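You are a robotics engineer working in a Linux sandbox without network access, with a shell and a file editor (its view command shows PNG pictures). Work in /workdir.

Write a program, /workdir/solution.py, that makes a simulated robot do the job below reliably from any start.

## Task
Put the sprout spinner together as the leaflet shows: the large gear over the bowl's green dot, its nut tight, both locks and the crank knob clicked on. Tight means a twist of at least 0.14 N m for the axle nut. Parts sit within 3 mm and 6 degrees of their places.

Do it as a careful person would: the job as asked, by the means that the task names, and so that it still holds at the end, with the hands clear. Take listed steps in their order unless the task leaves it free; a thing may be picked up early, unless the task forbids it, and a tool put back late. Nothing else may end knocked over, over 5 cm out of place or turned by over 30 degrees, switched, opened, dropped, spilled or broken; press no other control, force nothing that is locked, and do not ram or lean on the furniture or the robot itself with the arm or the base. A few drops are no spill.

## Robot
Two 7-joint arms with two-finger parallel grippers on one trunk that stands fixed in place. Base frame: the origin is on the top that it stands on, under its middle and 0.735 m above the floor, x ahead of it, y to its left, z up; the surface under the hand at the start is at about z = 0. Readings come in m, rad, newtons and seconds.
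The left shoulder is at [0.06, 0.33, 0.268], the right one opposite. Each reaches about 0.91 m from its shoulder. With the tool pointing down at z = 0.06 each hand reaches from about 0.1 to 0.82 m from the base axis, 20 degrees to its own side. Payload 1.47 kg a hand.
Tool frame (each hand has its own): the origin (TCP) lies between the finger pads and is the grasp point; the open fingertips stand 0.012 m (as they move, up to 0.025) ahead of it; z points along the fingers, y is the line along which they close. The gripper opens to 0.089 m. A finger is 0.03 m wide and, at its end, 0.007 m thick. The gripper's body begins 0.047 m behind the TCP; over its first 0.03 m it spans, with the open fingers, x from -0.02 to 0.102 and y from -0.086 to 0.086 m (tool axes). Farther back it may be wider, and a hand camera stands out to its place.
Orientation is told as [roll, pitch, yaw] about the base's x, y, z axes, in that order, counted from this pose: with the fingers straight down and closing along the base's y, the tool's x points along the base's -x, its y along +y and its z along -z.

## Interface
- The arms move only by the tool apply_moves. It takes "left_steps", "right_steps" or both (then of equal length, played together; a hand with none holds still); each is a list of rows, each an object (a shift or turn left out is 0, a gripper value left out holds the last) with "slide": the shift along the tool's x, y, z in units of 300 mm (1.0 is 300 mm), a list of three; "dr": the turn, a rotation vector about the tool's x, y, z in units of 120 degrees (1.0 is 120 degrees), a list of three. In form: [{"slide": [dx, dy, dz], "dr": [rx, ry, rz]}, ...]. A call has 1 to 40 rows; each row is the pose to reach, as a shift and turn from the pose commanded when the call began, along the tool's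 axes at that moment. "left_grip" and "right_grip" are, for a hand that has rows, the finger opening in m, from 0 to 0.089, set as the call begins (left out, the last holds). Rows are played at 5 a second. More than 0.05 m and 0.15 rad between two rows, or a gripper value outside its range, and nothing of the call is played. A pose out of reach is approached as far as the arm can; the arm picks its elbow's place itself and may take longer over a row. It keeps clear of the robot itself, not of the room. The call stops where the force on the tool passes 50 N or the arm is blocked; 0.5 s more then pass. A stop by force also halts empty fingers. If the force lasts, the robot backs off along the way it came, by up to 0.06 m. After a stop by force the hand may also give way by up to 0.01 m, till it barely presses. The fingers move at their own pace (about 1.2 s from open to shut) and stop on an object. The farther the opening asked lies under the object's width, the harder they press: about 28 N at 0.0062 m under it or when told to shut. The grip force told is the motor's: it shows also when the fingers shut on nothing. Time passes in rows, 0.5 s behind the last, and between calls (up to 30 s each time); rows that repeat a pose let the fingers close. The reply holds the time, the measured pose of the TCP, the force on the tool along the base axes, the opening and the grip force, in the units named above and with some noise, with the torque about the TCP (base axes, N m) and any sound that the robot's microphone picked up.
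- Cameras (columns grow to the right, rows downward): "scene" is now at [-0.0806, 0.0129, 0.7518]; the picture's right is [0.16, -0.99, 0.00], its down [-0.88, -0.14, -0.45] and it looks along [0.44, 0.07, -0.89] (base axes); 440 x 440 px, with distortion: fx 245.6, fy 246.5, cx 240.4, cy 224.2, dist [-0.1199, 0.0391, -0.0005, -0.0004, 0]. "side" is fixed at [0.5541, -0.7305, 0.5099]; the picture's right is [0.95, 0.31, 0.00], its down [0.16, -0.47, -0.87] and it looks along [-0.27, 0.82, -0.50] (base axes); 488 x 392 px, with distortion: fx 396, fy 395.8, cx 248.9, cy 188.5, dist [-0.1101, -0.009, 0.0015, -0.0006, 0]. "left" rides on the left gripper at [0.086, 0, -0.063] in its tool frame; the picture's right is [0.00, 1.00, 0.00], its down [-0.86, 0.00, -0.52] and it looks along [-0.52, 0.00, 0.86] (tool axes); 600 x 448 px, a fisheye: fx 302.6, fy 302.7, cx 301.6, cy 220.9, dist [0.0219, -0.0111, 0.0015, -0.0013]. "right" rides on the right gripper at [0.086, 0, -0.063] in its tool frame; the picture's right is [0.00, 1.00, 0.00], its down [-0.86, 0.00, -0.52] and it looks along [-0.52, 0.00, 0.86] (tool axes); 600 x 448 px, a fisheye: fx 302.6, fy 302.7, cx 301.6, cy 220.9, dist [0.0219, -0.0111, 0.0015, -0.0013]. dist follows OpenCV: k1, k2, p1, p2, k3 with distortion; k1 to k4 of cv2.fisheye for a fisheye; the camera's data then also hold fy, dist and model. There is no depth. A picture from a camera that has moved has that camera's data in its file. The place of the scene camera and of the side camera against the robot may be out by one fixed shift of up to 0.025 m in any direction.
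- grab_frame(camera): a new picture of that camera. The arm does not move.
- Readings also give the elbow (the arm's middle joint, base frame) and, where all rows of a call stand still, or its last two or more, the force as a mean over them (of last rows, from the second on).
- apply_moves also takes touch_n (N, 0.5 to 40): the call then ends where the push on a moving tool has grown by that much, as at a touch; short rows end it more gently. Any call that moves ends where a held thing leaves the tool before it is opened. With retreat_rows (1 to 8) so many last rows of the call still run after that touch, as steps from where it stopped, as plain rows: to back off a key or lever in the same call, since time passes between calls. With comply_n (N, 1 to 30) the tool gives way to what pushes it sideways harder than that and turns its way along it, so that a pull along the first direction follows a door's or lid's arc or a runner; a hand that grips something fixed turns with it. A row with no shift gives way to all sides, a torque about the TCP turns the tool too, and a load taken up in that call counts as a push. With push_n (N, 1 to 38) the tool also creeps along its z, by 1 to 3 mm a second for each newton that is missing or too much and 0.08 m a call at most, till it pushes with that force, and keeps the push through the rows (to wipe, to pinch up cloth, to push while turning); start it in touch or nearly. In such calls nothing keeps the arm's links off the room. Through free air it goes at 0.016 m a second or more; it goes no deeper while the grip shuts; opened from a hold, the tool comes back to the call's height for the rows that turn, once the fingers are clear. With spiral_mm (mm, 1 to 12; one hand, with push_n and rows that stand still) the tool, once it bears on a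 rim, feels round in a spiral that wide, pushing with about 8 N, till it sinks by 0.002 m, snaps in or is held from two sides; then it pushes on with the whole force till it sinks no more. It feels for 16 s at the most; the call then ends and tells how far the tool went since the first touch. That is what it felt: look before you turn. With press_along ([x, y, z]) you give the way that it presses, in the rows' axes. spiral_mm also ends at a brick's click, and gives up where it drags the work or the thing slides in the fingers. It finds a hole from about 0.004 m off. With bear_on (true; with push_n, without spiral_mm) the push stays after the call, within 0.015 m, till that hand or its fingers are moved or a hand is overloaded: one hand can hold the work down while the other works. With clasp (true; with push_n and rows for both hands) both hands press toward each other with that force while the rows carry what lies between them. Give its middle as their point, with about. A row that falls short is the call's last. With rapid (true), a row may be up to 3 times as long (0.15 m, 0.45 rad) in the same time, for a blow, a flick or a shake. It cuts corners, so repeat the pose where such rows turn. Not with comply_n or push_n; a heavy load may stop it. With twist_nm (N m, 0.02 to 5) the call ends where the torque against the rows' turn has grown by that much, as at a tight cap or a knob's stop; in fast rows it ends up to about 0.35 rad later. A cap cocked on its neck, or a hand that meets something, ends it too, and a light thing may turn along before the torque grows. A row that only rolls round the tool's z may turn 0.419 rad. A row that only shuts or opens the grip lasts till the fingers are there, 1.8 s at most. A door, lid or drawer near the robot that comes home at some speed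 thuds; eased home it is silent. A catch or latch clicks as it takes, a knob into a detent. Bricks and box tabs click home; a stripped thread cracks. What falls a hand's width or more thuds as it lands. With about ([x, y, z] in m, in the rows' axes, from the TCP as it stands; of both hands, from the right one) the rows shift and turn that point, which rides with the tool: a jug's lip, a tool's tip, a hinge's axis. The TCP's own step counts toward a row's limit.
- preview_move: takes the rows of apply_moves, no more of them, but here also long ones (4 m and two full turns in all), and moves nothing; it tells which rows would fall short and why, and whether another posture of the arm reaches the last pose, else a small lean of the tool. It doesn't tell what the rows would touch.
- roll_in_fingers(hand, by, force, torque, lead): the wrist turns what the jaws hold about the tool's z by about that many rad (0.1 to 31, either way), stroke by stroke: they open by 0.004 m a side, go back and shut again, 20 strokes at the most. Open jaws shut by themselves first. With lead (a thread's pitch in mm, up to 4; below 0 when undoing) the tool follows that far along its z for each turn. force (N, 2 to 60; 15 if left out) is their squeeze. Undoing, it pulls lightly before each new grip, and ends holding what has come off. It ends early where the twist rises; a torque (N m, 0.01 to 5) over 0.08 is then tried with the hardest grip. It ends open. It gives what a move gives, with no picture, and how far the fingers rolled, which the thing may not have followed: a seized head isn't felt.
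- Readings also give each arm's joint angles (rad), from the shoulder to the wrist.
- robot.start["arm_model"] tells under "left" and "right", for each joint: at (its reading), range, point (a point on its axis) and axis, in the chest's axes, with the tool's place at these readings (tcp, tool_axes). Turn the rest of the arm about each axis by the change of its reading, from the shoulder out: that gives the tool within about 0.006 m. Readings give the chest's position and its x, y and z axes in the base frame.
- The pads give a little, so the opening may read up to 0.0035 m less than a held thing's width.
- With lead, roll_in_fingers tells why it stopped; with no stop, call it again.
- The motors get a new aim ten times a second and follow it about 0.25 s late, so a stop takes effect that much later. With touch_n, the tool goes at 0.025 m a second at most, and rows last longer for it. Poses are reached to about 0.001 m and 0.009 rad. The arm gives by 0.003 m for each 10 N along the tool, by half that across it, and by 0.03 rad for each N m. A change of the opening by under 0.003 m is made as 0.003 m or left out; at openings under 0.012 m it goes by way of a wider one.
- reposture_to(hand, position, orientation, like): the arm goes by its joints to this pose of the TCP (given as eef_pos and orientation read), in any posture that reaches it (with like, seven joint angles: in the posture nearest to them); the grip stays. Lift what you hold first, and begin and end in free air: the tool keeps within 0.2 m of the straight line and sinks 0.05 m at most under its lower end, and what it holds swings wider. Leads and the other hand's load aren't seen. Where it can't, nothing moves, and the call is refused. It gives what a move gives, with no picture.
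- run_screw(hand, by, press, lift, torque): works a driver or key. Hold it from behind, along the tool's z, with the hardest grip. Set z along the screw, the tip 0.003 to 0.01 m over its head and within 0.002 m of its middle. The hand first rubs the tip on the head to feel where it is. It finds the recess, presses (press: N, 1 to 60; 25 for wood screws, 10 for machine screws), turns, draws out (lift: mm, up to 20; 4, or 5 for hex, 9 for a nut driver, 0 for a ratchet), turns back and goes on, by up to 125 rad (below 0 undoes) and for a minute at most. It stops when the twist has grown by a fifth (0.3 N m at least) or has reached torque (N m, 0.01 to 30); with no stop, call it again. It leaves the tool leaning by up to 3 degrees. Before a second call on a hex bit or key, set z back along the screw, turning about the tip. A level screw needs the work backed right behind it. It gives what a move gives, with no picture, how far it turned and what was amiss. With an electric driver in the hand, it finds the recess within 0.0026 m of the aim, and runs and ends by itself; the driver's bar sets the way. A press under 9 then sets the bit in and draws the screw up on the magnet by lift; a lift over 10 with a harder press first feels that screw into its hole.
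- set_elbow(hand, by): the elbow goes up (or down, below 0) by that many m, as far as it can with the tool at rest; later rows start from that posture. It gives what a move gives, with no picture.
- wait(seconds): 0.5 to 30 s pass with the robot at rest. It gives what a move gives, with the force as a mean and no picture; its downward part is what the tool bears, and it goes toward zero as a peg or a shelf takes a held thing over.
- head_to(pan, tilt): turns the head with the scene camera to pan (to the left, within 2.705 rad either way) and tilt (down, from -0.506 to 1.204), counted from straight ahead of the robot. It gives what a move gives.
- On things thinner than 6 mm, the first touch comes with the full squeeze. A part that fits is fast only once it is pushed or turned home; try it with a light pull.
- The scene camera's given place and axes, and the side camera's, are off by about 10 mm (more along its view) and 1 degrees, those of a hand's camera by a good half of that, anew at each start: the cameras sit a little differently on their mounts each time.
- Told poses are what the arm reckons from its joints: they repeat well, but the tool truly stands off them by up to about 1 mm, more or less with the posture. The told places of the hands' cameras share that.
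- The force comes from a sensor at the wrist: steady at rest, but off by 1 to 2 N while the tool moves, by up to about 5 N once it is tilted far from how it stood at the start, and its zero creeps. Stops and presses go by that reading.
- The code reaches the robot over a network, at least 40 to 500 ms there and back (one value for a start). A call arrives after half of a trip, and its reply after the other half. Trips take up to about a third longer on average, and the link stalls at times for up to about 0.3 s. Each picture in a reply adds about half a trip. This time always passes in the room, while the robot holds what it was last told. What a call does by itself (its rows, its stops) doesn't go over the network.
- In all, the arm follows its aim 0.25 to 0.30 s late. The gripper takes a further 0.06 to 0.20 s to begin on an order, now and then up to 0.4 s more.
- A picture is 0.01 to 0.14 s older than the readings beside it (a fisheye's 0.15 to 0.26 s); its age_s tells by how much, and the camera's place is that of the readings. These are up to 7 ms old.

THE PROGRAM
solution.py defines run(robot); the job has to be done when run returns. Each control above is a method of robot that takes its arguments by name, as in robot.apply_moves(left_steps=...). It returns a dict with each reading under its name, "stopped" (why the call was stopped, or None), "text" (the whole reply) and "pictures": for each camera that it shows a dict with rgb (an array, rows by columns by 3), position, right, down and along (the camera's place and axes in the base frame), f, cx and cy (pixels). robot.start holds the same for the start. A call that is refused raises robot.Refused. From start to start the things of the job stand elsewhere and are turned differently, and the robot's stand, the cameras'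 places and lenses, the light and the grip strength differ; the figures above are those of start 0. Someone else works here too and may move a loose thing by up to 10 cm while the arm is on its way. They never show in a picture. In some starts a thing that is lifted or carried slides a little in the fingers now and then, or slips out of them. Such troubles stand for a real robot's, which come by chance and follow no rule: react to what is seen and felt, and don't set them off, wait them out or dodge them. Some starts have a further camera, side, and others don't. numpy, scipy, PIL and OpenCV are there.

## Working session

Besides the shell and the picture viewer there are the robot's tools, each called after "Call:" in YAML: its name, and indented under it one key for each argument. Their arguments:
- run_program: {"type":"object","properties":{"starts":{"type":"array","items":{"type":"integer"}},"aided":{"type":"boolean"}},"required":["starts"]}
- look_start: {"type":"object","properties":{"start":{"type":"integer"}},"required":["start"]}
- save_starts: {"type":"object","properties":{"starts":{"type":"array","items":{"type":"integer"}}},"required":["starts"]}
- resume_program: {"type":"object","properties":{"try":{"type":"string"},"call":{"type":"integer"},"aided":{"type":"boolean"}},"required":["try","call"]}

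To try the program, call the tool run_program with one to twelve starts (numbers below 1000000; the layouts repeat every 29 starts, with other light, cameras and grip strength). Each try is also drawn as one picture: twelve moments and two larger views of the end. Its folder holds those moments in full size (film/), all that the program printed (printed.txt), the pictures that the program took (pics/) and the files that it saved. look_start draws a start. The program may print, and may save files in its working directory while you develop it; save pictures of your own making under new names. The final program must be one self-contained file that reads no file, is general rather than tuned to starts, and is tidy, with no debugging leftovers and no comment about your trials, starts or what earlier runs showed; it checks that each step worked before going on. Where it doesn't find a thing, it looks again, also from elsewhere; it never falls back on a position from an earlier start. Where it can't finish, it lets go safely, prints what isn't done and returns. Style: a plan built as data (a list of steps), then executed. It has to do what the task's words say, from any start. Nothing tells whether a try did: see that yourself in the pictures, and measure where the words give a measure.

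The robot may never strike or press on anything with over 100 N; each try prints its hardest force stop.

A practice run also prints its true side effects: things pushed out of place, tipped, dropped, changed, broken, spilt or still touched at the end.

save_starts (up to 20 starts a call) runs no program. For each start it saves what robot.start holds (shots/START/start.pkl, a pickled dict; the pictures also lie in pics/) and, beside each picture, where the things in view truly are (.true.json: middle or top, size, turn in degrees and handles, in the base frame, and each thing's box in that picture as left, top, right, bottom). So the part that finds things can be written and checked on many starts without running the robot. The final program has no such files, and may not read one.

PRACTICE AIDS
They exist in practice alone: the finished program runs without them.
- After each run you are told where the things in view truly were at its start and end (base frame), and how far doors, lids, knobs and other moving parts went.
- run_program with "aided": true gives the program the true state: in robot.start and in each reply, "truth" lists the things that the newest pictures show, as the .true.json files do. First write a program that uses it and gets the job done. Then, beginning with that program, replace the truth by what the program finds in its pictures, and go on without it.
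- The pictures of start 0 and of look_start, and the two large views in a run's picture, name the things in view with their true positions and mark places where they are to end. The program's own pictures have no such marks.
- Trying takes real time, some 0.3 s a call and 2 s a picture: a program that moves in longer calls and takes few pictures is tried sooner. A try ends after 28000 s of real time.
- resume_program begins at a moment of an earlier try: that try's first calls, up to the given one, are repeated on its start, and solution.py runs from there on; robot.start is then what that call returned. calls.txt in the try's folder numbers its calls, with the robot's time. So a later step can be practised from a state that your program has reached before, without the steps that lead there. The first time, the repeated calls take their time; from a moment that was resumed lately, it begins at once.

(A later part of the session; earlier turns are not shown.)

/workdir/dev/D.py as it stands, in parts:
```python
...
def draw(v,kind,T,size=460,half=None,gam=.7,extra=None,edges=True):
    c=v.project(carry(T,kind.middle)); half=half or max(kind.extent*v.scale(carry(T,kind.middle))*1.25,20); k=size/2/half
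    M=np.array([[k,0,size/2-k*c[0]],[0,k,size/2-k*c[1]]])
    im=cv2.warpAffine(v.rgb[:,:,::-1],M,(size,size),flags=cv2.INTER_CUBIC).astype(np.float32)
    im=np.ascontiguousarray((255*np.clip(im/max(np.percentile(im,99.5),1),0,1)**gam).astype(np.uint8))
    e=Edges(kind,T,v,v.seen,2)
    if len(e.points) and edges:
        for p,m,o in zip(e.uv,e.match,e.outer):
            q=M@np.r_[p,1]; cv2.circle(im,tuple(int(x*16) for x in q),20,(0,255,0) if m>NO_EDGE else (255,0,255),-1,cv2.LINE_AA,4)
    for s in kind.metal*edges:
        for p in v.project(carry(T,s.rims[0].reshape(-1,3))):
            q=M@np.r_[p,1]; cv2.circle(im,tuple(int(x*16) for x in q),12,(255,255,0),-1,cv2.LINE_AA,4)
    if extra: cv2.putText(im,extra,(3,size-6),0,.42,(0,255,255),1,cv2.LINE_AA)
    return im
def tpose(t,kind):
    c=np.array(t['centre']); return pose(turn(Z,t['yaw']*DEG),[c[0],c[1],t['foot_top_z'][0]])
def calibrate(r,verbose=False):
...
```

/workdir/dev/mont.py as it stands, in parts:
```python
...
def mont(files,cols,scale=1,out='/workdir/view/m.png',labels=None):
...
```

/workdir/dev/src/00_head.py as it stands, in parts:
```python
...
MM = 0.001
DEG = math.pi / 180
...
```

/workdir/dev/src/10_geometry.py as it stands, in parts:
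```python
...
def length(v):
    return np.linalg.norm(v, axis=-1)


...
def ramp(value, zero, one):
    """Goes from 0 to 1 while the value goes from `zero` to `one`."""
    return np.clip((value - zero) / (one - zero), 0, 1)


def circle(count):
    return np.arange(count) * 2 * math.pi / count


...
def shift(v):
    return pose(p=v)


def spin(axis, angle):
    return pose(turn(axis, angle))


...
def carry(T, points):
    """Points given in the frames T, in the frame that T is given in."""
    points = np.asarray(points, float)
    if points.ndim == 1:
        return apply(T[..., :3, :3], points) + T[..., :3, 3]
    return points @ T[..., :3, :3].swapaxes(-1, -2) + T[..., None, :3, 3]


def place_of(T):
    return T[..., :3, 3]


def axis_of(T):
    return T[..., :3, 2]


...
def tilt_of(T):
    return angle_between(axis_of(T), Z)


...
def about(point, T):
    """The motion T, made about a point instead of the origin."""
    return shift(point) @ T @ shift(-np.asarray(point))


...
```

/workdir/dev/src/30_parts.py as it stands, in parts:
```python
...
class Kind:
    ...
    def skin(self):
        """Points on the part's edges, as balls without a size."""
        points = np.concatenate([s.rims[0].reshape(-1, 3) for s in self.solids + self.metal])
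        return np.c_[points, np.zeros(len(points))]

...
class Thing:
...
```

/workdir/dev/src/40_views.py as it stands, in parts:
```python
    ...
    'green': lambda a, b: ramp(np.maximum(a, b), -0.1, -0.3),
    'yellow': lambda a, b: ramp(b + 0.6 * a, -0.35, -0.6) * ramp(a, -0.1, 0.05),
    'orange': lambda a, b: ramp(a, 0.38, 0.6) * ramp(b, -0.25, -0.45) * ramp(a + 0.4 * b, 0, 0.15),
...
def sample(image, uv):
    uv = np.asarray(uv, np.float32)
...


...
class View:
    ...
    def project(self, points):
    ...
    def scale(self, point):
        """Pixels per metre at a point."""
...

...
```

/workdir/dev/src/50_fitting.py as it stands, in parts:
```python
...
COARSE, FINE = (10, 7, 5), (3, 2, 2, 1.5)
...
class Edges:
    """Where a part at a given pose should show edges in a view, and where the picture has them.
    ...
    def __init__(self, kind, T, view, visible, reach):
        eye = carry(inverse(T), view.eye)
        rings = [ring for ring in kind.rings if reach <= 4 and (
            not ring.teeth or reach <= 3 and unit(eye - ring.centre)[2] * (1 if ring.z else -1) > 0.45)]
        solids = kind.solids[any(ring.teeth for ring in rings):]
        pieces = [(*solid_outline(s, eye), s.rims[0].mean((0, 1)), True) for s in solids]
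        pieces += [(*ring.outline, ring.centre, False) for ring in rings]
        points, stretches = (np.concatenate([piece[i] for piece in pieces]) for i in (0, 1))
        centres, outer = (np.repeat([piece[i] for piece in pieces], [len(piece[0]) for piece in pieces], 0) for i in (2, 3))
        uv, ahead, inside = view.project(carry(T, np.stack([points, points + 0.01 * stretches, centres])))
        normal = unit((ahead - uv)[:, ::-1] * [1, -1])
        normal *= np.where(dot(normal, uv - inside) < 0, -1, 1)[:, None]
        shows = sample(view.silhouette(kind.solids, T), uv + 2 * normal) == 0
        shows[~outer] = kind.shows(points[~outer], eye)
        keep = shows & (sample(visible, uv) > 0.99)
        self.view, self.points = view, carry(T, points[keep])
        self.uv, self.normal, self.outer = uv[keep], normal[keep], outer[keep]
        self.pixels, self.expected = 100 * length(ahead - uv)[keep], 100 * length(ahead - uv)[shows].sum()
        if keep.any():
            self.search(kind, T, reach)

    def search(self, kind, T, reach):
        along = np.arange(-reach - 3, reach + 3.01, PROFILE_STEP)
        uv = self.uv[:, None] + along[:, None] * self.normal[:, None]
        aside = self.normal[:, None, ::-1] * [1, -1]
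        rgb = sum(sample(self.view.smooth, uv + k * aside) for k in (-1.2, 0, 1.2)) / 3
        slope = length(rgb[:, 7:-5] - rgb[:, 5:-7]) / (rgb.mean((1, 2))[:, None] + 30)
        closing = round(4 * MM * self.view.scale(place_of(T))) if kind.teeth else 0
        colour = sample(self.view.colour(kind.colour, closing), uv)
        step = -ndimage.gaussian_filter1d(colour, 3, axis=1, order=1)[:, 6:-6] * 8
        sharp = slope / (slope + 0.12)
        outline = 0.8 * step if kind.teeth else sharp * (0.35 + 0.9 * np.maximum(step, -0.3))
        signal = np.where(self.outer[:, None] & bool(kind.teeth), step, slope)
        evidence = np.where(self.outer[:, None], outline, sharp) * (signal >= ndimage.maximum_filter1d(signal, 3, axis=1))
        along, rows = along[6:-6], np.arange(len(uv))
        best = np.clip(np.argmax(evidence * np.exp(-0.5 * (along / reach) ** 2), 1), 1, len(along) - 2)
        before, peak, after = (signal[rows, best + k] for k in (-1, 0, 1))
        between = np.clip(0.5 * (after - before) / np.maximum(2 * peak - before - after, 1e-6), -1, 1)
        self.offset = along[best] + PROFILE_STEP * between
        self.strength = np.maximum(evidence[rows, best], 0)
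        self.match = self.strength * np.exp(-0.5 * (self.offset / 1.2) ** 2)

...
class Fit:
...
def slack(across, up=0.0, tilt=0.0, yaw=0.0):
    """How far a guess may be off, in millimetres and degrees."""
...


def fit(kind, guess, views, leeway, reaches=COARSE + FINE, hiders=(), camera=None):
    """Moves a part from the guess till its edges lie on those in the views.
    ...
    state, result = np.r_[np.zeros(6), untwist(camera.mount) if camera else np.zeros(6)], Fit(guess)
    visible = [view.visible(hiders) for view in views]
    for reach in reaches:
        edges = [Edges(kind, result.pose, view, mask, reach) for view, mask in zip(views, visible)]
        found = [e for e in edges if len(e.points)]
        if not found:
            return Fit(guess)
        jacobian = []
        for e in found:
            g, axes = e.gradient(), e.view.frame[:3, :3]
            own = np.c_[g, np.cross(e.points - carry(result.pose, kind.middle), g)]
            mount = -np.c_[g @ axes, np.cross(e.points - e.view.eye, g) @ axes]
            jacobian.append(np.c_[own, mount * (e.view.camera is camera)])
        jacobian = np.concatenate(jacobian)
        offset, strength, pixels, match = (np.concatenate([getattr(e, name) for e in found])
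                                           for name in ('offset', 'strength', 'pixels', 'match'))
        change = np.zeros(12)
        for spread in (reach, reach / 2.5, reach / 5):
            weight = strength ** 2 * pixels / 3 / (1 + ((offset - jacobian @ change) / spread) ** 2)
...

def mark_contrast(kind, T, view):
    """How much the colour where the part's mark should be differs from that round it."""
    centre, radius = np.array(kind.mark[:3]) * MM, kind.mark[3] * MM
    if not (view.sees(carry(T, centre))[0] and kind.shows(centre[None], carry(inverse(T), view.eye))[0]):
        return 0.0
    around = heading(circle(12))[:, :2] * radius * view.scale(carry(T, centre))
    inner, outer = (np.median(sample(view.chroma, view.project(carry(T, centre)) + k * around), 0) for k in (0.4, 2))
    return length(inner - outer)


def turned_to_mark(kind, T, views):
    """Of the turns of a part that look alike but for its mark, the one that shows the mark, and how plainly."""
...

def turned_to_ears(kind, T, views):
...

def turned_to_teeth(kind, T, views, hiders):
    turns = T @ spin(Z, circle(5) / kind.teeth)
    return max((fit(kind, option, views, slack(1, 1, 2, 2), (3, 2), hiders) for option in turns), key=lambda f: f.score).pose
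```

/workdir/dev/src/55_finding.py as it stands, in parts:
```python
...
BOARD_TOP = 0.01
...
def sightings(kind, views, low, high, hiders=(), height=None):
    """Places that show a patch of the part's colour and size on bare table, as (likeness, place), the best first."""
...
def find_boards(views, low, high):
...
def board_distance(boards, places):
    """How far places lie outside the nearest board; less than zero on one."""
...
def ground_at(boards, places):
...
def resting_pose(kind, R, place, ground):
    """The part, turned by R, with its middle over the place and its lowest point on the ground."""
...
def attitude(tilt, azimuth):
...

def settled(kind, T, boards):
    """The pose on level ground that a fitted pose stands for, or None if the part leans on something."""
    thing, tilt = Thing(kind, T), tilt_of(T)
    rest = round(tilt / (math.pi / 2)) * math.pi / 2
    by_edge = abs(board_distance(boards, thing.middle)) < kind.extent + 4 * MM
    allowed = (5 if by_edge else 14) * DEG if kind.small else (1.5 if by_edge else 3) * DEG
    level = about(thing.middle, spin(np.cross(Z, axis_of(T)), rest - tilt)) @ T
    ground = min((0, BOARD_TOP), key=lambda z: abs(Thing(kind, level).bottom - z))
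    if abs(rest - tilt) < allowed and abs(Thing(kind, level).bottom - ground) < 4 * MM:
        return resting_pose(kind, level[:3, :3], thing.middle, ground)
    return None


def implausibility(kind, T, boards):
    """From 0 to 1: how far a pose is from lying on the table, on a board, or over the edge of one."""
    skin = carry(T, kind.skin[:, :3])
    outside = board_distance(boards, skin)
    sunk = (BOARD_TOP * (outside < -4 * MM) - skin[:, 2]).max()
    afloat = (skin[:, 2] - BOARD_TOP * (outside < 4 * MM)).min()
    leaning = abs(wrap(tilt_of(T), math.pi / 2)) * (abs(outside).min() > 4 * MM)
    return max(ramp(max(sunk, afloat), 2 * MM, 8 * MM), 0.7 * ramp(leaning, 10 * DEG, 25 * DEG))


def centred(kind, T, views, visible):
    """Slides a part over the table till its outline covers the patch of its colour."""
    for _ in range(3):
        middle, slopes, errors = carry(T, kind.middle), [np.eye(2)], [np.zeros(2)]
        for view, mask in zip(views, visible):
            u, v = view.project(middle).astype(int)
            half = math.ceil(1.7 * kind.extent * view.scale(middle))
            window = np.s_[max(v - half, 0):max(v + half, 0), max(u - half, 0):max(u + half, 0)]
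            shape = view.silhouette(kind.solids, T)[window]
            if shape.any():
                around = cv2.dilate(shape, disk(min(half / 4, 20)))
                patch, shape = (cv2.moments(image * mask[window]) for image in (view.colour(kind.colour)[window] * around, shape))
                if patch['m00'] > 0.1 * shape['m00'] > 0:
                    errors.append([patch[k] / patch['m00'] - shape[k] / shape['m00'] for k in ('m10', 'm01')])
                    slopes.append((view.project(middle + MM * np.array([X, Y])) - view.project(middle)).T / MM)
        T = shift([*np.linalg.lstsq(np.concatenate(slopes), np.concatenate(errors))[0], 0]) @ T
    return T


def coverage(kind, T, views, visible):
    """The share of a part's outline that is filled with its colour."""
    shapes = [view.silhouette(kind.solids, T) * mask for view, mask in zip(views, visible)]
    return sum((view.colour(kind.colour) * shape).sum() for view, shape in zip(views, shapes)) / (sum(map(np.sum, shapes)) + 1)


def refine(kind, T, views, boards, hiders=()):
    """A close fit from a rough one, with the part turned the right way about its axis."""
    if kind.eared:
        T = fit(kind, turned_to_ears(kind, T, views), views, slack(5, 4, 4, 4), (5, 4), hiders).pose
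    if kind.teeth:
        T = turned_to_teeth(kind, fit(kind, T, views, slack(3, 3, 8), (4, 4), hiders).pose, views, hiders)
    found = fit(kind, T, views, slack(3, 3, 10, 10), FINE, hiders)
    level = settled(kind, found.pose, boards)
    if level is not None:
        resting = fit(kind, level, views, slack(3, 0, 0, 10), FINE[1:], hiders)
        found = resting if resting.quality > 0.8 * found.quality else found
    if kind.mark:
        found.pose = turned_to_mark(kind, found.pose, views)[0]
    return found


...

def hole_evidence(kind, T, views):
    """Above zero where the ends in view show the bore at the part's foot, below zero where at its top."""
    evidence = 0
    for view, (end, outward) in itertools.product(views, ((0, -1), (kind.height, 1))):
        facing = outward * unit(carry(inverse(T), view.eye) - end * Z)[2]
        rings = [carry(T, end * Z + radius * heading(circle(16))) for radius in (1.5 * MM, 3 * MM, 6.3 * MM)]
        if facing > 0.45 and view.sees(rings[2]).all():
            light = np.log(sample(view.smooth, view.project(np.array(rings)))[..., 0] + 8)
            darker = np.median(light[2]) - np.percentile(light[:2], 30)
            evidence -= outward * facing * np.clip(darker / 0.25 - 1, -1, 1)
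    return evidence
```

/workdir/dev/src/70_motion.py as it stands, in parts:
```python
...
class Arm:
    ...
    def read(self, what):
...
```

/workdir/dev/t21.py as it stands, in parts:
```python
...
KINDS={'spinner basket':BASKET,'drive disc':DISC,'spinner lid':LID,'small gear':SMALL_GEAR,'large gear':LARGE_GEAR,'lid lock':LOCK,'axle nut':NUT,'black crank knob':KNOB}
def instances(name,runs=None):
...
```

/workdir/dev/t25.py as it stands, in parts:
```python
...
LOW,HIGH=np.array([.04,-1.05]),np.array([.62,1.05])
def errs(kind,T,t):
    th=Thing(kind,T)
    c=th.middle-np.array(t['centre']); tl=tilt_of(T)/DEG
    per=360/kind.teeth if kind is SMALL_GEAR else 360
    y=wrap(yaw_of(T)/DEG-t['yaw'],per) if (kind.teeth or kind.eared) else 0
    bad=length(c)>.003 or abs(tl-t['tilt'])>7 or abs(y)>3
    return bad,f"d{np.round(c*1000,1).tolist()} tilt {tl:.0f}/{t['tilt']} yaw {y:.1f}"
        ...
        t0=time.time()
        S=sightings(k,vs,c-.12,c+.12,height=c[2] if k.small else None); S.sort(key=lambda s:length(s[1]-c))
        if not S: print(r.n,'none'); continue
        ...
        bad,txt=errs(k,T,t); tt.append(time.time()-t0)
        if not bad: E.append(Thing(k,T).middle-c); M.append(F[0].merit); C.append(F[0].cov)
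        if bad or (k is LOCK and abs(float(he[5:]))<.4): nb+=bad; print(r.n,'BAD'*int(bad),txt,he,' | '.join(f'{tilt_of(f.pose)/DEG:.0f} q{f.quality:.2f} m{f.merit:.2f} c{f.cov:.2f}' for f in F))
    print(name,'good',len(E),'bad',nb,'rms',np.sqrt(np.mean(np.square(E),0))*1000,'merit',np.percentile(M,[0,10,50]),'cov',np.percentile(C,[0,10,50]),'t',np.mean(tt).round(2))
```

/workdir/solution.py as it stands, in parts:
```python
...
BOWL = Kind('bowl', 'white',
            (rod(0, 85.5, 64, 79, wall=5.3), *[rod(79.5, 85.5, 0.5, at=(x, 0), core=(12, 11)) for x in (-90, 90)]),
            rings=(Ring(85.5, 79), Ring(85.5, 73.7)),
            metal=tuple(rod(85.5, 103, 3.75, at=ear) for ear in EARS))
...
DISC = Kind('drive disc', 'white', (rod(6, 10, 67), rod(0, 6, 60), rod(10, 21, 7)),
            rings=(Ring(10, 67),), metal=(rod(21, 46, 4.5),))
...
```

View /workdir/view/m.png

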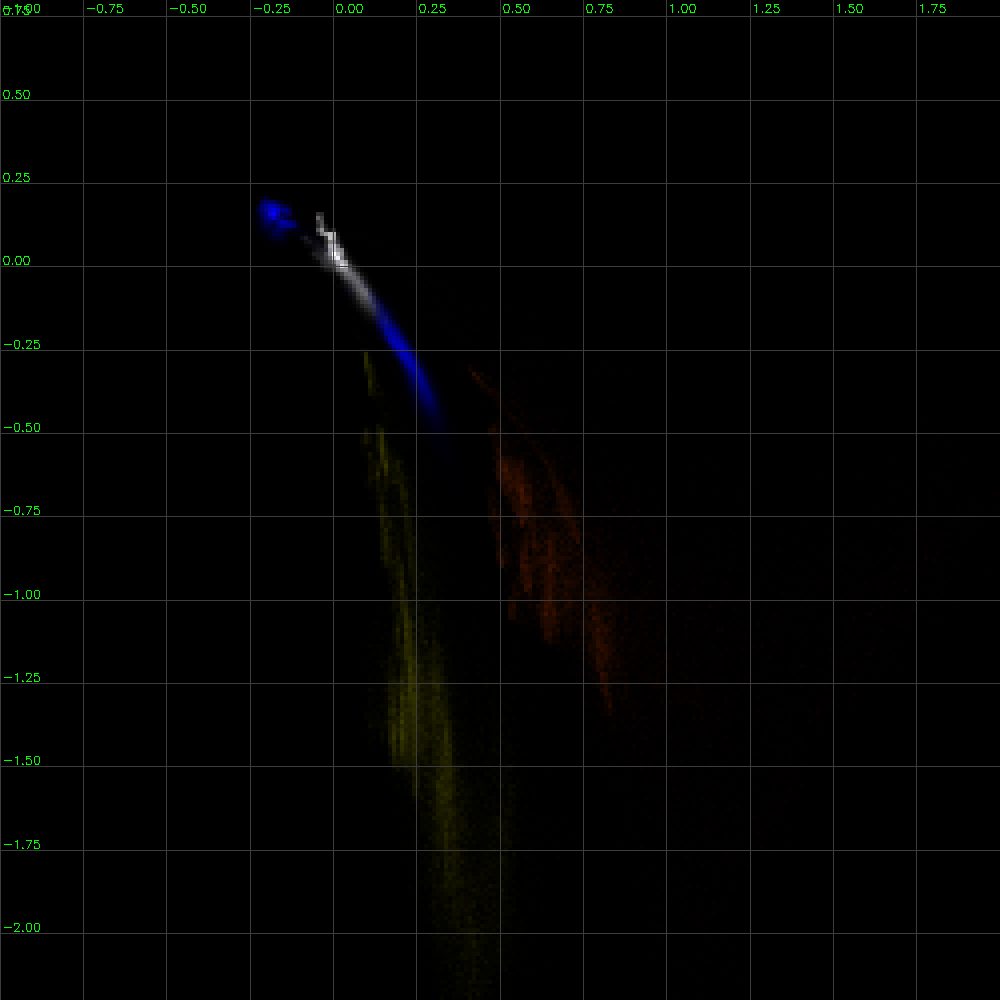

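```bash
cd /workdir/dev; python3 - <<'E'
p='src/40_views.py'; s=open(p).read()
s=s.replace("ramp(b + 0.6 * a, -0.35, -0.6) * ramp(a, -0.1, 0.05)","ramp(b + 1.6 * a, -0.08, -0.25) * ramp(a, -0.1, 0.05) * ramp(b, -0.15, -0.3)")
open(p,'w').write(s)
p='src/50_fitting.py'; s=open(p).read()
s=s.replace('''        if keep.any():
            self.search(kind, T, reach)

    def search(self, kind, T, reach):
''','''        self.teeth = bool(kind.teeth)
        self.colour = view.colour(kind.colour, round(4 * MM * view.scale(place_of(T))) * self.teeth)

    def evidence(self, contrast, step):
        """How much like the part's edge it is, if the picture has this contrast and its colour ends this much."""
        sharp = contrast / (contrast + 0.12)
        return np.where(self.outer[:, None], 0.8 * step if self.teeth else sharp * (0.35 + 0.9 * np.maximum(step, -0.3)), sharp)

    def slid(self, shifts, blur):
        """The evidence for all edges together, within `blur` pixels, after each of these shifts in the picture."""
        inner, outer = (self.uv[:, None] + side * blur * self.normal[:, None] + shifts for side in (-1, 1))
        a, b = sample(self.view.smooth, inner), sample(self.view.smooth, outer)
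        contrast = length(a - b) / ((a + b).mean(-1) + 60)
        return self.pixels @ self.evidence(contrast, sample(self.colour, inner) - sample(self.colour, outer))

    def search(self, reach):
''')
s=s.replace('''        closing = round(4 * MM * self.view.scale(place_of(T))) if kind.teeth else 0
        colour = sample(self.view.colour(kind.colour, closing), uv)
        step = -ndimage.gaussian_filter1d(colour, 3, axis=1, order=1)[:, 6:-6] * 8
        sharp = slope / (slope + 0.12)
        outline = 0.8 * step if kind.teeth else sharp * (0.35 + 0.9 * np.maximum(step, -0.3))
        signal = np.where(self.outer[:, None] & bool(kind.teeth), step, slope)
        evidence = np.where(self.outer[:, None], outline, sharp) * (signal >= ndimage.maximum_filter1d(signal, 3, axis=1))
''','''        step = -ndimage.gaussian_filter1d(sample(self.colour, uv), 3, axis=1, order=1)[:, 6:-6] * 8
        signal = np.where(self.outer[:, None] & self.teeth, step, slope)
        evidence = self.evidence(slope, step) * (signal >= ndimage.maximum_filter1d(signal, 3, axis=1))
''')
s=s.replace('''        for e in found:
            g, axes''','''        for e in found:
            e.search(reach)
            g, axes''')
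s=s.replace('''def mark_contrast(''','''def scan(kind, T, views, visible):
    """Slides a part over the table to where its edges suit the pictures best."""
    step = 1.2 * MM if kind.small else 2.5 * MM
    offsets = step * np.array([(x, y, 0) for x in range(-8, 9) for y in range(-8, 9) if math.hypot(x, y) <= 8])
    middle, evidence, pixels = carry(T, kind.middle), np.zeros(len(offsets)), 1
    for view, mask in zip(views, visible):
        edges = Edges(kind, T, view, mask, 4)
        if len(edges.points):
            evidence += edges.slid(view.project(middle + offsets) - view.project(middle), 0.8 * step * view.scale(middle))
            pixels += edges.pixels.sum()
    return Fit(shift(offsets[evidence.argmax()]) @ T, evidence.max() / pixels)


def mark_contrast(''')
open(p,'w').write(s)

p='src/55_finding.py'; s=open(p).read()
i=s.index('def settled('); j=s.index('def implausibility(')
s=s[:i]+s[j:]
i=s.index('def centred('); j=s.index('def coverage(')
s=s[:i]+s[j:]
i=s.index('def refine('); j=s.index('def hole_evidence(')
s=s[:i]+'''def refine(kind, T, views, hiders, leaning):
    """A close fit from a rough one, with the part turned the right way about its axis."""
    loose = slack(3, 3 * leaning, 10 * leaning, 10)
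    T = fit(kind, T, views, loose, (4, 4) if kind.small else (8, 6, 4), hiders).pose
    if kind.teeth:
        T = turned_to_teeth(kind, T, views, hiders, loose / 3)
    found = fit(kind, T, views, loose, FINE, hiders)
    if kind.mark:
        found.pose = turned_to_mark(kind, found.pose, views)[0]
    return found


def rough_poses(kind, place, views, boards, visible):
    """The likeliest poses of a part near a place, for each way in which it might lie, and whether it leans."""
    def best(tilts, azimuths, ground):
        guesses = [resting_pose(kind, attitude(tilt * DEG, azimuth), place, ground) for tilt in tilts for azimuth in azimuths]
        if kind.eared:
            guesses = [turned_to_ears(kind, guess, views) for guess in guesses]
        return max((scan(kind, guess, views, visible) for guess in guesses), key=lambda found: found.quality).pose

    by_edge = abs(board_distance(boards, place)) < kind.extent + 0.012
    for ground in (0, BOARD_TOP) if by_edge else (ground_at(boards, place),):
        level = [best([tilt], [0], ground) for tilt in ([0] if kind is BOWL else [0, 180])]
        if kind.small:
            lying = best([90], circle(24), ground)
            level += [lying, scan(kind, lying @ about(kind.middle, spin(X, math.pi)), views, visible).pose]
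        yield from itertools.product(level, (False, True))
    if kind.small and by_edge:
        yield from ((best(tilts, circle(12), 0), True) for tilts in ((25, 45), (135, 155), (75,), (105,)))


def recognise(kind, place, views, boards, hiders=()):
    """The best fit of a part near a place. Its quality also counts its colour and how it is supported."""
    visible, fits = [view.visible(hiders) for view in views], []
    for guess, leaning in rough_poses(kind, place, views, boards, visible):
        found = refine(kind, guess, views, hiders, leaning)
        found.q, found.cov, found.lean = found.quality, coverage(kind, found.pose, views, visible), leaning
        found.quality *= 0.5 + 0.5 * ramp(coverage(kind, found.pose, views, visible), 0.2, 0.6)
        found.quality *= (1 - 0.12 * leaning) * (1 - 0.4 * implausibility(kind, found.pose, boards))
        fits.append(found)
    return sorted(fits, key=lambda found: -found.quality)


'''+s[j:]
open(p,'w').write(s)
p='src/50_fitting.py'; s=open(p).read()
s=s.replace('''def turned_to_teeth(kind, T, views, hiders):
    turns = T @ spin(Z, circle(5) / kind.teeth)
    return max((fit(kind, option, views, slack(1, 1, 2, 2), (3, 2), hiders) for option in turns), key=lambda f: f.score).pose''','''def turned_to_teeth(kind, T, views, hiders, leeway):
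    turns = T @ spin(Z, circle(4) / kind.teeth)
    return max((fit(kind, option, views, leeway, (3, 2), hiders) for option in turns), key=lambda f: f.quality).pose''')
open(p,'w').write(s)
s=open('t25.py').read()
s=s.replace("c=th.middle-np.array(t['centre'])","c=th.middle-np.array(t['centre'])+(kind is DISC)*.013*axis_of(T)")
s=s.replace("E.append(Thing(k,T).middle-c); M.append(F[0].merit)","E.append(Thing(k,T).middle-c+(k is DISC)*.013*axis_of(T)); M.append(F[0].quality)")
s=s.replace("{tilt_of(f.pose)/DEG:.0f} q{f.quality:.2f} m{f.merit:.2f} c{f.cov:.2f}' for f in F)","{tilt_of(f.pose)/DEG:.0f}{\"L\"*f.lean} q{f.q:.2f} m{f.quality:.2f}' for f in F[:4])")
s=s.replace("height=c[2] if k.small else None","height=c[2]+.003 if k.height<.05 else None")
open('t25.py','w').write(s)
s=open('D.py').read()
s=s.replace("    if len(e.points) and edges:\n","    if len(e.points) and edges:\n        e.search(2)\n")
open('D.py','w').write(s)
E
(python3 t25.py 2 'lid lock' 'axle nut' 'spinner basket' 'drive disc' > /tmp/a.txt 2>&1 &  python3 t25.py 2 'black crank knob' 'small gear' 'spinner lid' 'large gear' > /tmp/b.txt 2>&1; wait); cut -c1-150 /tmp/a.txt /tmp/b.txt
```

```text
12  d[0.9, 0.0, -0.0] tilt 90/87 yaw 0.0 hole 0.00 90 q0.52 m0.52 | 87L q0.56 m0.49 | 87L q0.56 m0.49 | 94L q0.49 m0.43
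22  d[-1.4, 1.0, 0.2] tilt 135/134 yaw 0.0 hole 0.00 135L q0.50 m0.32 | 47L q0.48 m0.31 | 101L q0.34 m0.29 | 80L q0.29 m0.25
23  d[-0.5, 0.3, -0.0] tilt 90/90 yaw 0.0 hole 0.00 90 q0.54 m0.54 | 91L q0.56 m0.49 | 90 q0.49 m0.49 | 91L q0.54 m0.48
23  d[-0.7, 0.1, -0.0] tilt 90/90 yaw 0.0 hole 0.00 90 q0.62 m0.62 | 92L q0.62 m0.55 | 92L q0.62 m0.54 | 82L q0.56 m0.49
23  d[-0.5, 0.3, -0.0] tilt 90/90 yaw 0.0 hole 0.00 90 q0.51 m0.51 | 91L q0.51 m0.45 | 90 q0.44 m0.44 | 82L q0.46 m0.40
lid lock good 76 bad 0 rms [0.617 0.765 0.569] merit [0.318 0.439 0.532] cov [0.615 0.755 0.859] t 0.73
axle nut good 43 bad 0 rms [0.601 0.771 0.571] merit [0.419 0.482 0.543] cov [0.625 0.787 0.872] t 0.92
spinner basket good 43 bad 0 rms [0.659 0.725 0.677] merit [0.339 0.387 0.449] cov [0.83  0.87  0.908] t 0.44
drive disc good 45 bad 0 rms [0.606 0.84  0.842] merit [0.478 0.546 0.609] cov [0.739 0.884 0.978] t 0.32
11 BAD d[15.9, 8.5, -0.5] tilt 90/90 yaw 0.0  90 q0.30 m0.30 | 90 q0.29 m0.29 | 97L q0.34 m0.29 | 95L q0.32 m0.28
12 BAD d[0.7, 6.5, 6.1] tilt 78/90 yaw 0.0  78L q0.38 m0.29 | 90 q0.28 m0.28 | 90 q0.25 m0.25 | 83L q0.28 m0.24
black crank knob good 38 bad 2 rms [0.713 0.592 0.541] merit [0.286 0.385 0.538] cov [0.813 0.845 0.912] t 0.85
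7 BAD d[0.9, -0.3, 0.7] tilt 29/29 yaw 3.3  29L q0.64 m0.56 | 170L q0.35 m0.30 | 90 q0.30 m0.30 | 90 q0.28 m0.28
7 BAD d[1.0, -0.5, 1.0] tilt 29/29 yaw 3.5  29L q0.64 m0.57 | 180 q0.30 m0.30 | 174L q0.33 m0.29 | 90 q0.26 m0.26
small gear good 40 bad 2 rms [0.557 0.745 0.801] merit [0.412 0.432 0.54 ] cov [0.469 0.588 0.661] t 0.82
1 BAD d[-0.9, -0.9, -0.6] tilt 5/6 yaw 179.6  5L q0.63 m0.55 | 5L q0.62 m0.55 | 175L q0.60 m0.31 | 175L q0.59 m0.31
1 BAD d[-0.8, -0.5, -0.3] tilt 5/6 yaw 180.0  5L q0.63 m0.55 | 5L q0.63 m0.55 | 175L q0.60 m0.32 | 175L q0.59 m0.31
1 BAD d[-0.5, -0.8, -0.5] tilt 6/6 yaw 179.8  6L q0.63 m0.56 | 6L q0.63 m0.55 | 174L q0.53 m0.28 | 0 q0.25 m0.25
2 BAD d[-1.0, 0.3, 0.5] tilt 0/0 yaw 179.5  0 q0.56 m0.56 | 0L q0.60 m0.53 | 0L q0.60 m0.53 | 180L q0.56 m0.29
2 BAD d[-0.7, 0.1, 0.5] tilt 0/0 yaw 179.7  0 q0.57 m0.57 | 0L q0.62 m0.55 | 0L q0.62 m0.54 | 180L q0.55 m0.29
2 BAD d[-0.7, 0.0, 0.5] tilt 0/0 yaw 179.5  0 q0.65 m0.65 | 0L q0.66 m0.58 | 0L q0.66 m0.58 | 180L q0.65 m0.35
3 BAD d[-0.5, 1.2, 0.5] tilt 0/0 yaw -179.4  0 q0.64 m0.64 | 0L q0.64 m0.56 | 0L q0.52 m0.46 | 180L q0.66 m0.35
3 BAD d[-0.8, 1.2, 0.5] tilt 0/0 yaw -179.6  0 q0.60 m0.60 | 0L q0.61 m0.54 | 0L q0.61 m0.54 | 180L q0.57 m0.30
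3 BAD d[-0.5, 1.3, 0.5] tilt 0/0 yaw -179.5  0 q0.57 m0.57 | 0L q0.57 m0.50 | 0L q0.57 m0.50 | 180L q0.56 m0.30
0 BAD d[0.8, 0.5, -0.0] tilt 0/0 yaw 170.4  0L q0.54 m0.47 | 0 q0.47 m0.47 | 0L q0.50 m0.44 | 180L q0.66 m0.35
0 BAD d[0.9, 0.4, -0.0] tilt 0/0 yaw 179.7  0L q0.64 m0.56 | 0 q0.49 m0.49 | 0L q0.51 m0.45 | 180L q0.62 m0.33
0 BAD d[0.8, 0.5, 0.5] tilt 0/0 yaw 91.4  0 q0.49 m0.49 | 0L q0.52 m0.46 | 0L q0.51 m0.45 | 179L q0.42 m0.22
11 BAD d[-0.7, -0.5, 0.5] tilt 0/0 yaw 83.9  0 q0.50 m0.50 | 0L q0.51 m0.45 | 0L q0.51 m0.45 | 180L q0.67 m0.35
11 BAD d[-0.7, -0.3, -0.1] tilt 0/0 yaw 179.5  0L q0.69 m0.61 | 0 q0.51 m0.51 | 0L q0.53 m0.47 | 180L q0.68 m0.36
11 BAD d[-0.6, -0.5, 0.5] tilt 0/0 yaw 91.1  0 q0.56 m0.56 | 0L q0.57 m0.50 | 0L q0.57 m0.50 | 180L q0.63 m0.33
12 BAD d[0.7, 0.1, 0.5] tilt 0/0 yaw -180.0  0 q0.72 m0.72 | 0L q0.74 m0.65 | 0L q0.73 m0.65 | 180L q0.74 m0.39
12 BAD d[0.5, 0.1, 0.5] tilt 0/0 yaw 180.0  0 q0.70 m0.70 | 0L q0.72 m0.63 | 0L q0.71 m0.63 | 179L q0.70 m0.37
12 BAD d[0.8, 0.0, 0.5] tilt 0/0 yaw 180.0  0 q0.69 m0.69 | 0L q0.69 m0.61 | 0L q0.69 m0.61 | 180L q0.70 m0.37
16 BAD d[-0.2, -1.3, 0.5] tilt 0/0 yaw -179.5  0 q0.65 m0.65 | 0L q0.68 m0.60 | 0L q0.53 m0.46 | 180L q0.67 m0.36
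16 BAD d[-0.0, -1.0, 0.5] tilt 0/0 yaw -179.6  0 q0.61 m0.61 | 0L q0.65 m0.57 | 0L q0.65 m0.57 | 180L q0.65 m0.34
16 BAD d[0.1, -1.2, 0.5] tilt 0/0 yaw -179.6  0 q0.62 m0.62 | 0L q0.67 m0.59 | 0L q0.54 m0.47 | 180L q0.69 m0.36
23 BAD d[-1.0, -0.3, 0.5] tilt 0/0 yaw -180.0  0 q0.73 m0.73 | 0L q0.77 m0.68 | 0L q0.77 m0.68 | 180L q0.77 m0.41
23 BAD d[-1.0, -0.1, 0.5] tilt 0/0 yaw 180.0  0 q0.66 m0.66 | 0L q0.69 m0.60 | 0L q0.69 m0.60 | 180L q0.68 m0.36
23 BAD d[-1.0, -0.4, 0.5] tilt 0/0 yaw -179.9  0 q0.70 m0.70 | 0L q0.73 m0.64 | 0L q0.73 m0.64 | 180L q0.68 m0.36
4 BAD d[0.5, 0.7, 0.5] tilt 0/0 yaw -179.6  0 q0.68 m0.68 | 0L q0.70 m0.61 | 0L q0.69 m0.61 | 180L q0.72 m0.38
4 BAD d[0.3, 0.7, 0.5] tilt 0/0 yaw -179.7  0 q0.63 m0.63 | 0L q0.67 m0.59 | 0L q0.67 m0.59 | 180L q0.62 m0.33
4 BAD d[0.5, 0.6, 0.5] tilt 0/0 yaw -179.7  0 q0.63 m0.63 | 0L q0.64 m0.56 | 0L q0.64 m0.56 | 180L q0.64 m0.34
5 BAD d[-1.0, 0.1, 0.5] tilt 0/0 yaw 179.9  0 q0.59 m0.59 | 0L q0.64 m0.56 | 0L q0.64 m0.56 | 180L q0.60 m0.32
5 BAD d[-0.7, -0.0, 0.5] tilt 0/0 yaw -180.0  0 q0.67 m0.67 | 0L q0.72 m0.63 | 0L q0.72 m0.63 | 180L q0.71 m0.38
5 BAD d[-0.8, -0.1, 0.5] tilt 0/0 yaw -179.9  0 q0.58 m0.58 | 0L q0.63 m0.55 | 0L q0.62 m0.55 | 180L q0.60 m0.32
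9 BAD d[1.2, 0.4, 0.5] tilt 0/0 yaw 179.9  0 q0.75 m0.75 | 0L q0.76 m0.67 | 0L q0.76 m0.67 | 180L q0.77 m0.41
9 BAD d[1.2, 0.4, 0.5] tilt 0/0 yaw 179.8  0 q0.72 m0.72 | 0L q0.73 m0.64 | 0L q0.73 m0.64 | 180L q0.71 m0.37
9 BAD d[1.2, 0.4, 0.5] tilt 0/0 yaw 179.9  0 q0.72 m0.72 | 0L q0.72 m0.64 | 0L q0.72 m0.64 | 180L q0.73 m0.39
spinner lid good 12 bad 33 rms [0.516 0.853 0.479] merit [0.499 0.513 0.573] cov [0.651 0.702 0.835] t 0.56
1 BAD d[-1.7, -0.4, -4.0] tilt 0/0 yaw 2.7  0 q0.25 m0.25 | 6L q0.46 m0.24 | 174L q0.41 m0.22 | 6L q0.26 m0.21
1 BAD d[-0.7, -1.2, -4.8] tilt 0/0 yaw -0.0  0L q0.67 m0.59 | 0 q0.54 m0.54 | 4L q0.33 m0.29 | 177L q0.38 m0.20
1 BAD d[-0.4, -1.0, -11.3] tilt 175/0 yaw -58.4  175L q0.47 m0.25 | 0 q0.25 m0.25 | 5L q0.43 m0.23 | 5L q0.43 m0.23
2 BAD d[-0.8, -0.2, -4.1] tilt 9/9 yaw 90.0  9L q0.61 m0.52 | 175L q0.23 m0.18 | 180 q0.20 m0.18 | 0 q0.29 m0.16
2 BAD d[-0.8, -0.2, -4.1] tilt 9/9 yaw -0.1  9L q0.66 m0.58 | 9L q0.61 m0.54 | 0 q0.30 m0.30 | 180 q0.26 m0.26
2 BAD d[-0.8, -0.2, -4.0] tilt 9/9 yaw -0.1  9L q0.65 m0.57 | 12L q0.46 m0.40 | 0 q0.31 m0.31 | 180 q0.27 m0.27
3 BAD d[-0.3, -0.1, -7.9] tilt 10/14 yaw -0.9  10L q0.35 m0.24 | 167L q0.33 m0.23 | 172L q0.28 m0.23 | 180 q0.21 m0.21
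3 BAD d[-0.6, 0.8, -3.8] tilt 14/14 yaw 179.7  14L q0.59 m0.52 | 0 q0.21 m0.21 | 180 q0.20 m0.19 | 10L q0.31 m0.19
3 BAD d[-2.2, -0.3, -6.9] tilt 12/14 yaw -0.0  12L q0.33 m0.29 | 10L q0.31 m0.27 | 0 q0.21 m0.21 | 180 q0.20 m0.19
6 BAD d[0.7, -0.4, -4.2] tilt 1/0 yaw -0.4  1L q0.67 m0.59 | 0 q0.28 m0.28 | 180 q0.14 m0.14 | 178L q0.25 m0.13
6 BAD d[0.5, -0.7, -4.5] tilt 0/0 yaw 63.9  0L q0.67 m0.59 | 0 q0.28 m0.28 | 8L q0.25 m0.16 | 180 q0.14 m0.14
6 BAD d[4.7, 0.6, -4.0] tilt 0/0 yaw -6.9  0 q0.29 m0.29 | 4L q0.31 m0.18 | 180 q0.14 m0.14 | 176L q0.16 m0.13
0 BAD d[-1.0, -0.0, -4.0] tilt 0/0 yaw 3.6  0 q0.25 m0.25 | 180 q0.25 m0.23 | 4L q0.39 m0.21 | 8L q0.27 m0.20
0 BAD d[-0.7, -0.6, -4.0] tilt 0/0 yaw 3.4  0 q0.25 m0.25 | 180 q0.25 m0.23 | 170L q0.27 m0.19 | 1L q0.32 m0.17
0 BAD d[7.0, 2.6, -4.0] tilt 0/0 yaw 10.4  0 q0.25 m0.25 | 180 q0.24 m0.22 | 177L q0.24 m0.21 | 173L q0.24 m0.20
11 BAD d[-0.1, -0.2, -4.0] tilt 9/8 yaw 90.1  9L q0.65 m0.57 | 9L q0.65 m0.57 | 0 q0.28 m0.28 | 180 q0.26 m0.26
11 BAD d[0.0, -0.2, -5.4] tilt 10/8 yaw 0.4  10L q0.50 m0.37 | 0 q0.27 m0.22 | 169L q0.44 m0.20 | 180 q0.25 m0.19
11 BAD d[-0.2, -0.3, -4.5] tilt 8/8 yaw -0.0  8L q0.65 m0.56 | 172L q0.65 m0.33 | 178L q0.37 m0.30 | 9L q0.43 m0.30
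12 BAD d[0.3, 0.5, -4.0] tilt 0/0 yaw -0.5  0 q0.63 m0.63 | 1L q0.65 m0.57 | 1L q0.64 m0.57 | 179L q0.63 m0.33
12 BAD d[0.4, 0.4, -4.0] tilt 0/0 yaw -0.5  0 q0.60 m0.60 | 1L q0.64 m0.56 | 1L q0.64 m0.56 | 179L q0.63 m0.33
12 BAD d[0.2, 0.4, -4.0] tilt 0/0 yaw -0.5  0 q0.61 m0.61 | 1L q0.63 m0.56 | 1L q0.63 m0.56 | 179L q0.48 m0.25
16 BAD d[0.2, -0.5, -4.3] tilt 13/11 yaw -63.1  13L q0.40 m0.36 | 15L q0.37 m0.30 | 180 q0.31 m0.29 | 0 q0.21 m0.20
16 BAD d[0.7, -0.9, -4.4] tilt 11/11 yaw -0.6  11L q0.73 m0.64 | 11L q0.73 m0.64 | 169L q0.71 m0.37 | 169L q0.71 m0.37
16 BAD d[0.7, -0.9, -4.3] tilt 11/11 yaw -0.6  11L q0.70 m0.62 | 11L q0.46 m0.39 | 180 q0.29 m0.29 | 168L q0.53 m0.28
17 BAD d[1.1, 1.1, -4.4] tilt 0/0 yaw -77.5  0L q0.66 m0.58 | 0 q0.31 m0.31 | 180 q0.15 m0.15 | 178L q0.25 m0.14
17 BAD d[2.1, -2.7, -4.0] tilt 0/0 yaw 6.4  0 q0.25 m0.25 | 3L q0.31 m0.20 | 172L q0.23 m0.13 | 180 q0.13 m0.13
17 BAD d[5.4, -2.7, -4.0] tilt 0/0 yaw 73.8  0 q0.26 m0.26 | 4L q0.34 m0.18 | 180 q0.16 m0.15 | 173L q0.24 m0.14
22 BAD d[0.1, -1.5, -4.3] tilt 1/0 yaw 0.3  1L q0.66 m0.58 | 0 q0.30 m0.30 | 171L q0.30 m0.22 | 180 q0.14 m0.14
22 BAD d[-3.6, -0.2, -4.0] tilt 0/0 yaw 19.6  0 q0.27 m0.27 | 169L q0.29 m0.19 | 180 q0.13 m0.12 | 10L q0.21 m0.11
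22 BAD d[2.1, -5.0, -4.0] tilt 0/0 yaw 6.6  0 q0.27 m0.27 | 6L q0.27 m0.16 | 171L q0.29 m0.15 | 180 q0.13 m0.13
23 BAD d[-0.5, -0.3, -4.5] tilt 13/13 yaw 64.3  13L q0.66 m0.58 | 13L q0.66 m0.58 | 180 q0.30 m0.30 | 173L q0.35 m0.29
23 BAD d[-0.1, -0.5, -4.1] tilt 13/13 yaw 0.0  13L q0.65 m0.57 | 180 q0.32 m0.32 | 174L q0.36 m0.31 | 173L q0.37 m0.30
  return _methods._mean(a, axis=axis, dtype=dtype,
numpy/_core/_methods.py:144: RuntimeWarning: invalid va
  ret = ret.dtype.type(ret / rcount)

4 BAD d[0.7, 0.4, -4.2] tilt 9/8 yaw -0.0  9L q0.63 m0.55 | 0 q0.26 m0.26 | 12L q0.33 m0.26 | 180 q0.21 m0.21
4 BAD d[1.1, 0.2, -3.9] tilt 9/8 yaw -0.0  9L q0.64 m0.56 | 9L q0.64 m0.56 | 171L q0.63 m0.33 | 0 q0.26 m0.26
4 BAD d[1.1, 0.2, -4.0] tilt 9/8 yaw 0.0  9L q0.63 m0.56 | 9L q0.63 m0.56 | 171L q0.63 m0.33 | 0 q0.25 m0.25
5 BAD d[-0.6, -0.9, -3.6] tilt 9/9 yaw 1.0  9L q0.53 m0.36 | 168L q0.37 m0.15 | 4L q0.22 m0.14 | 180 q0.19 m0.14
5 BAD d[-2.0, -1.1, -2.0] tilt 180/9 yaw -152.0  180 q0.27 m0.17 | 0 q0.38 m0.15 | 7L q0.25 m0.12 | 170L q0.28 m0.11
5 BAD d[-0.3, -0.7, -3.3] tilt 9/9 yaw 1.0  9L q0.61 m0.54 | 9L q0.61 m0.54 | 172L q0.35 m0.18 | 0 q0.17 m0.17
7 BAD d[0.4, -0.0, -4.2] tilt 11/11 yaw -51.7  11L q0.60 m0.42 | 11L q0.60 m0.42 | 169L q0.60 m0.25 | 0 q0.23 m0.18
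7 BAD d[0.5, 0.1, -4.3] tilt 11/11 yaw -0.2  11L q0.56 m0.36 | 11L q0.56 m0.36 | 169L q0.57 m0.22 | 180 q0.30 m0.21
7 BAD d[0.7, 0.2, -4.5] tilt 11/11 yaw -0.3  11L q0.67 m0.59 | 11L q0.67 m0.59 | 169L q0.65 m0.34 | 180 q0.26 m0.26
9 BAD d[1.4, 0.8, -4.4] tilt 12/12 yaw 127.8  12L q0.64 m0.56 | 12L q0.45 m0.39 | 180 q0.30 m0.30 | 0 q0.22 m0.21
9 BAD d[1.8, 0.3, -3.9] tilt 13/12 yaw 127.9  13L q0.63 m0.55 | 13L q0.62 m0.55 | 168L q0.61 m0.32 | 168L q0.38 m0.25
9 BAD d[1.7, 0.5, -4.2] tilt 12/12 yaw 166.5  12L q0.66 m0.58 | 12L q0.66 m0.58 | 180 q0.31 m0.31 | 0 q0.24 m0.24
Traceback (most recent call last):
  File "/workdir/dev/t25.py", line 27, in <module>
    print(name,'good',len(E),'bad',nb,'rms',np.sqrt(np.mean(np.square(E),0))*1000,'merit',np.percentile(M,[0,10,50]),'cov',np.percentile(C,[0,10,50]),
                                                                                          ~~~~~~~~~~~~~^^^^^^^^^^^^^
IndexError: index -1 is out of bounds for axis 0 with size 0
```

```bash
cd /workdir/dev; python3 - <<'E'
s=open('t25.py').read()
s=s.replace("(kind is DISC)*.013*axis_of(T)","off(kind)*axis_of(T)").replace("(k is DISC)*.013*axis_of(T)","off(k)*axis_of(T)")
s=s.replace("def errs(","def off(k): return k.skin[:,2].max()/2-k.middle[2]\ndef errs(")
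s=s.replace("    print(name,'good'","    if E: print(name,'good'")
open('t25.py','w').write(s)
E
cat > t26.py <<'E'
from t25 import *
ims=[]
name=sys.argv[1]; k=KINDS[name]
for r,t,vs in instances(name,[int(a) for a in sys.argv[2:]]):
    B=find_boards(r.survey,LOW,HIGH); c=np.array(t['centre']); vs=vs[:2]
    S=sightings(k,vs,c-.12,c+.12,height=c[2]); S.sort(key=lambda s:length(s[1]-c)); F=recognise(k,S[0][1],vs,B); print(r.n,(S[0][1]-c)*1000,t['foot_top_z'],board_distance(B,c))
    for v in vs:
        ims.append(draw(v,k,F[0].pose,350,extra=f'{r.n} {tilt_of(F[0].pose)/DEG:.0f}'))
        rgb=v.rgb; v.rgb=np.uint8(np.repeat(v.colour(k.colour)[...,None],3,2)*255); ims.append(draw(v,k,F[0].pose,350,edges=False)); v.rgb=rgb
mont(ims,4)
E
python3 t26.py 'large gear' 0 17 5
```

```text
0 [4. 0. 0.] [0.01, 0.031] -0.021201965269818934
17 [ 4. -4.  0.] [0.01, 0.031] -0.055000030517578125
5 [ 4. -4.  0.] [-0.002, 0.034] 0.023999999999999966
```

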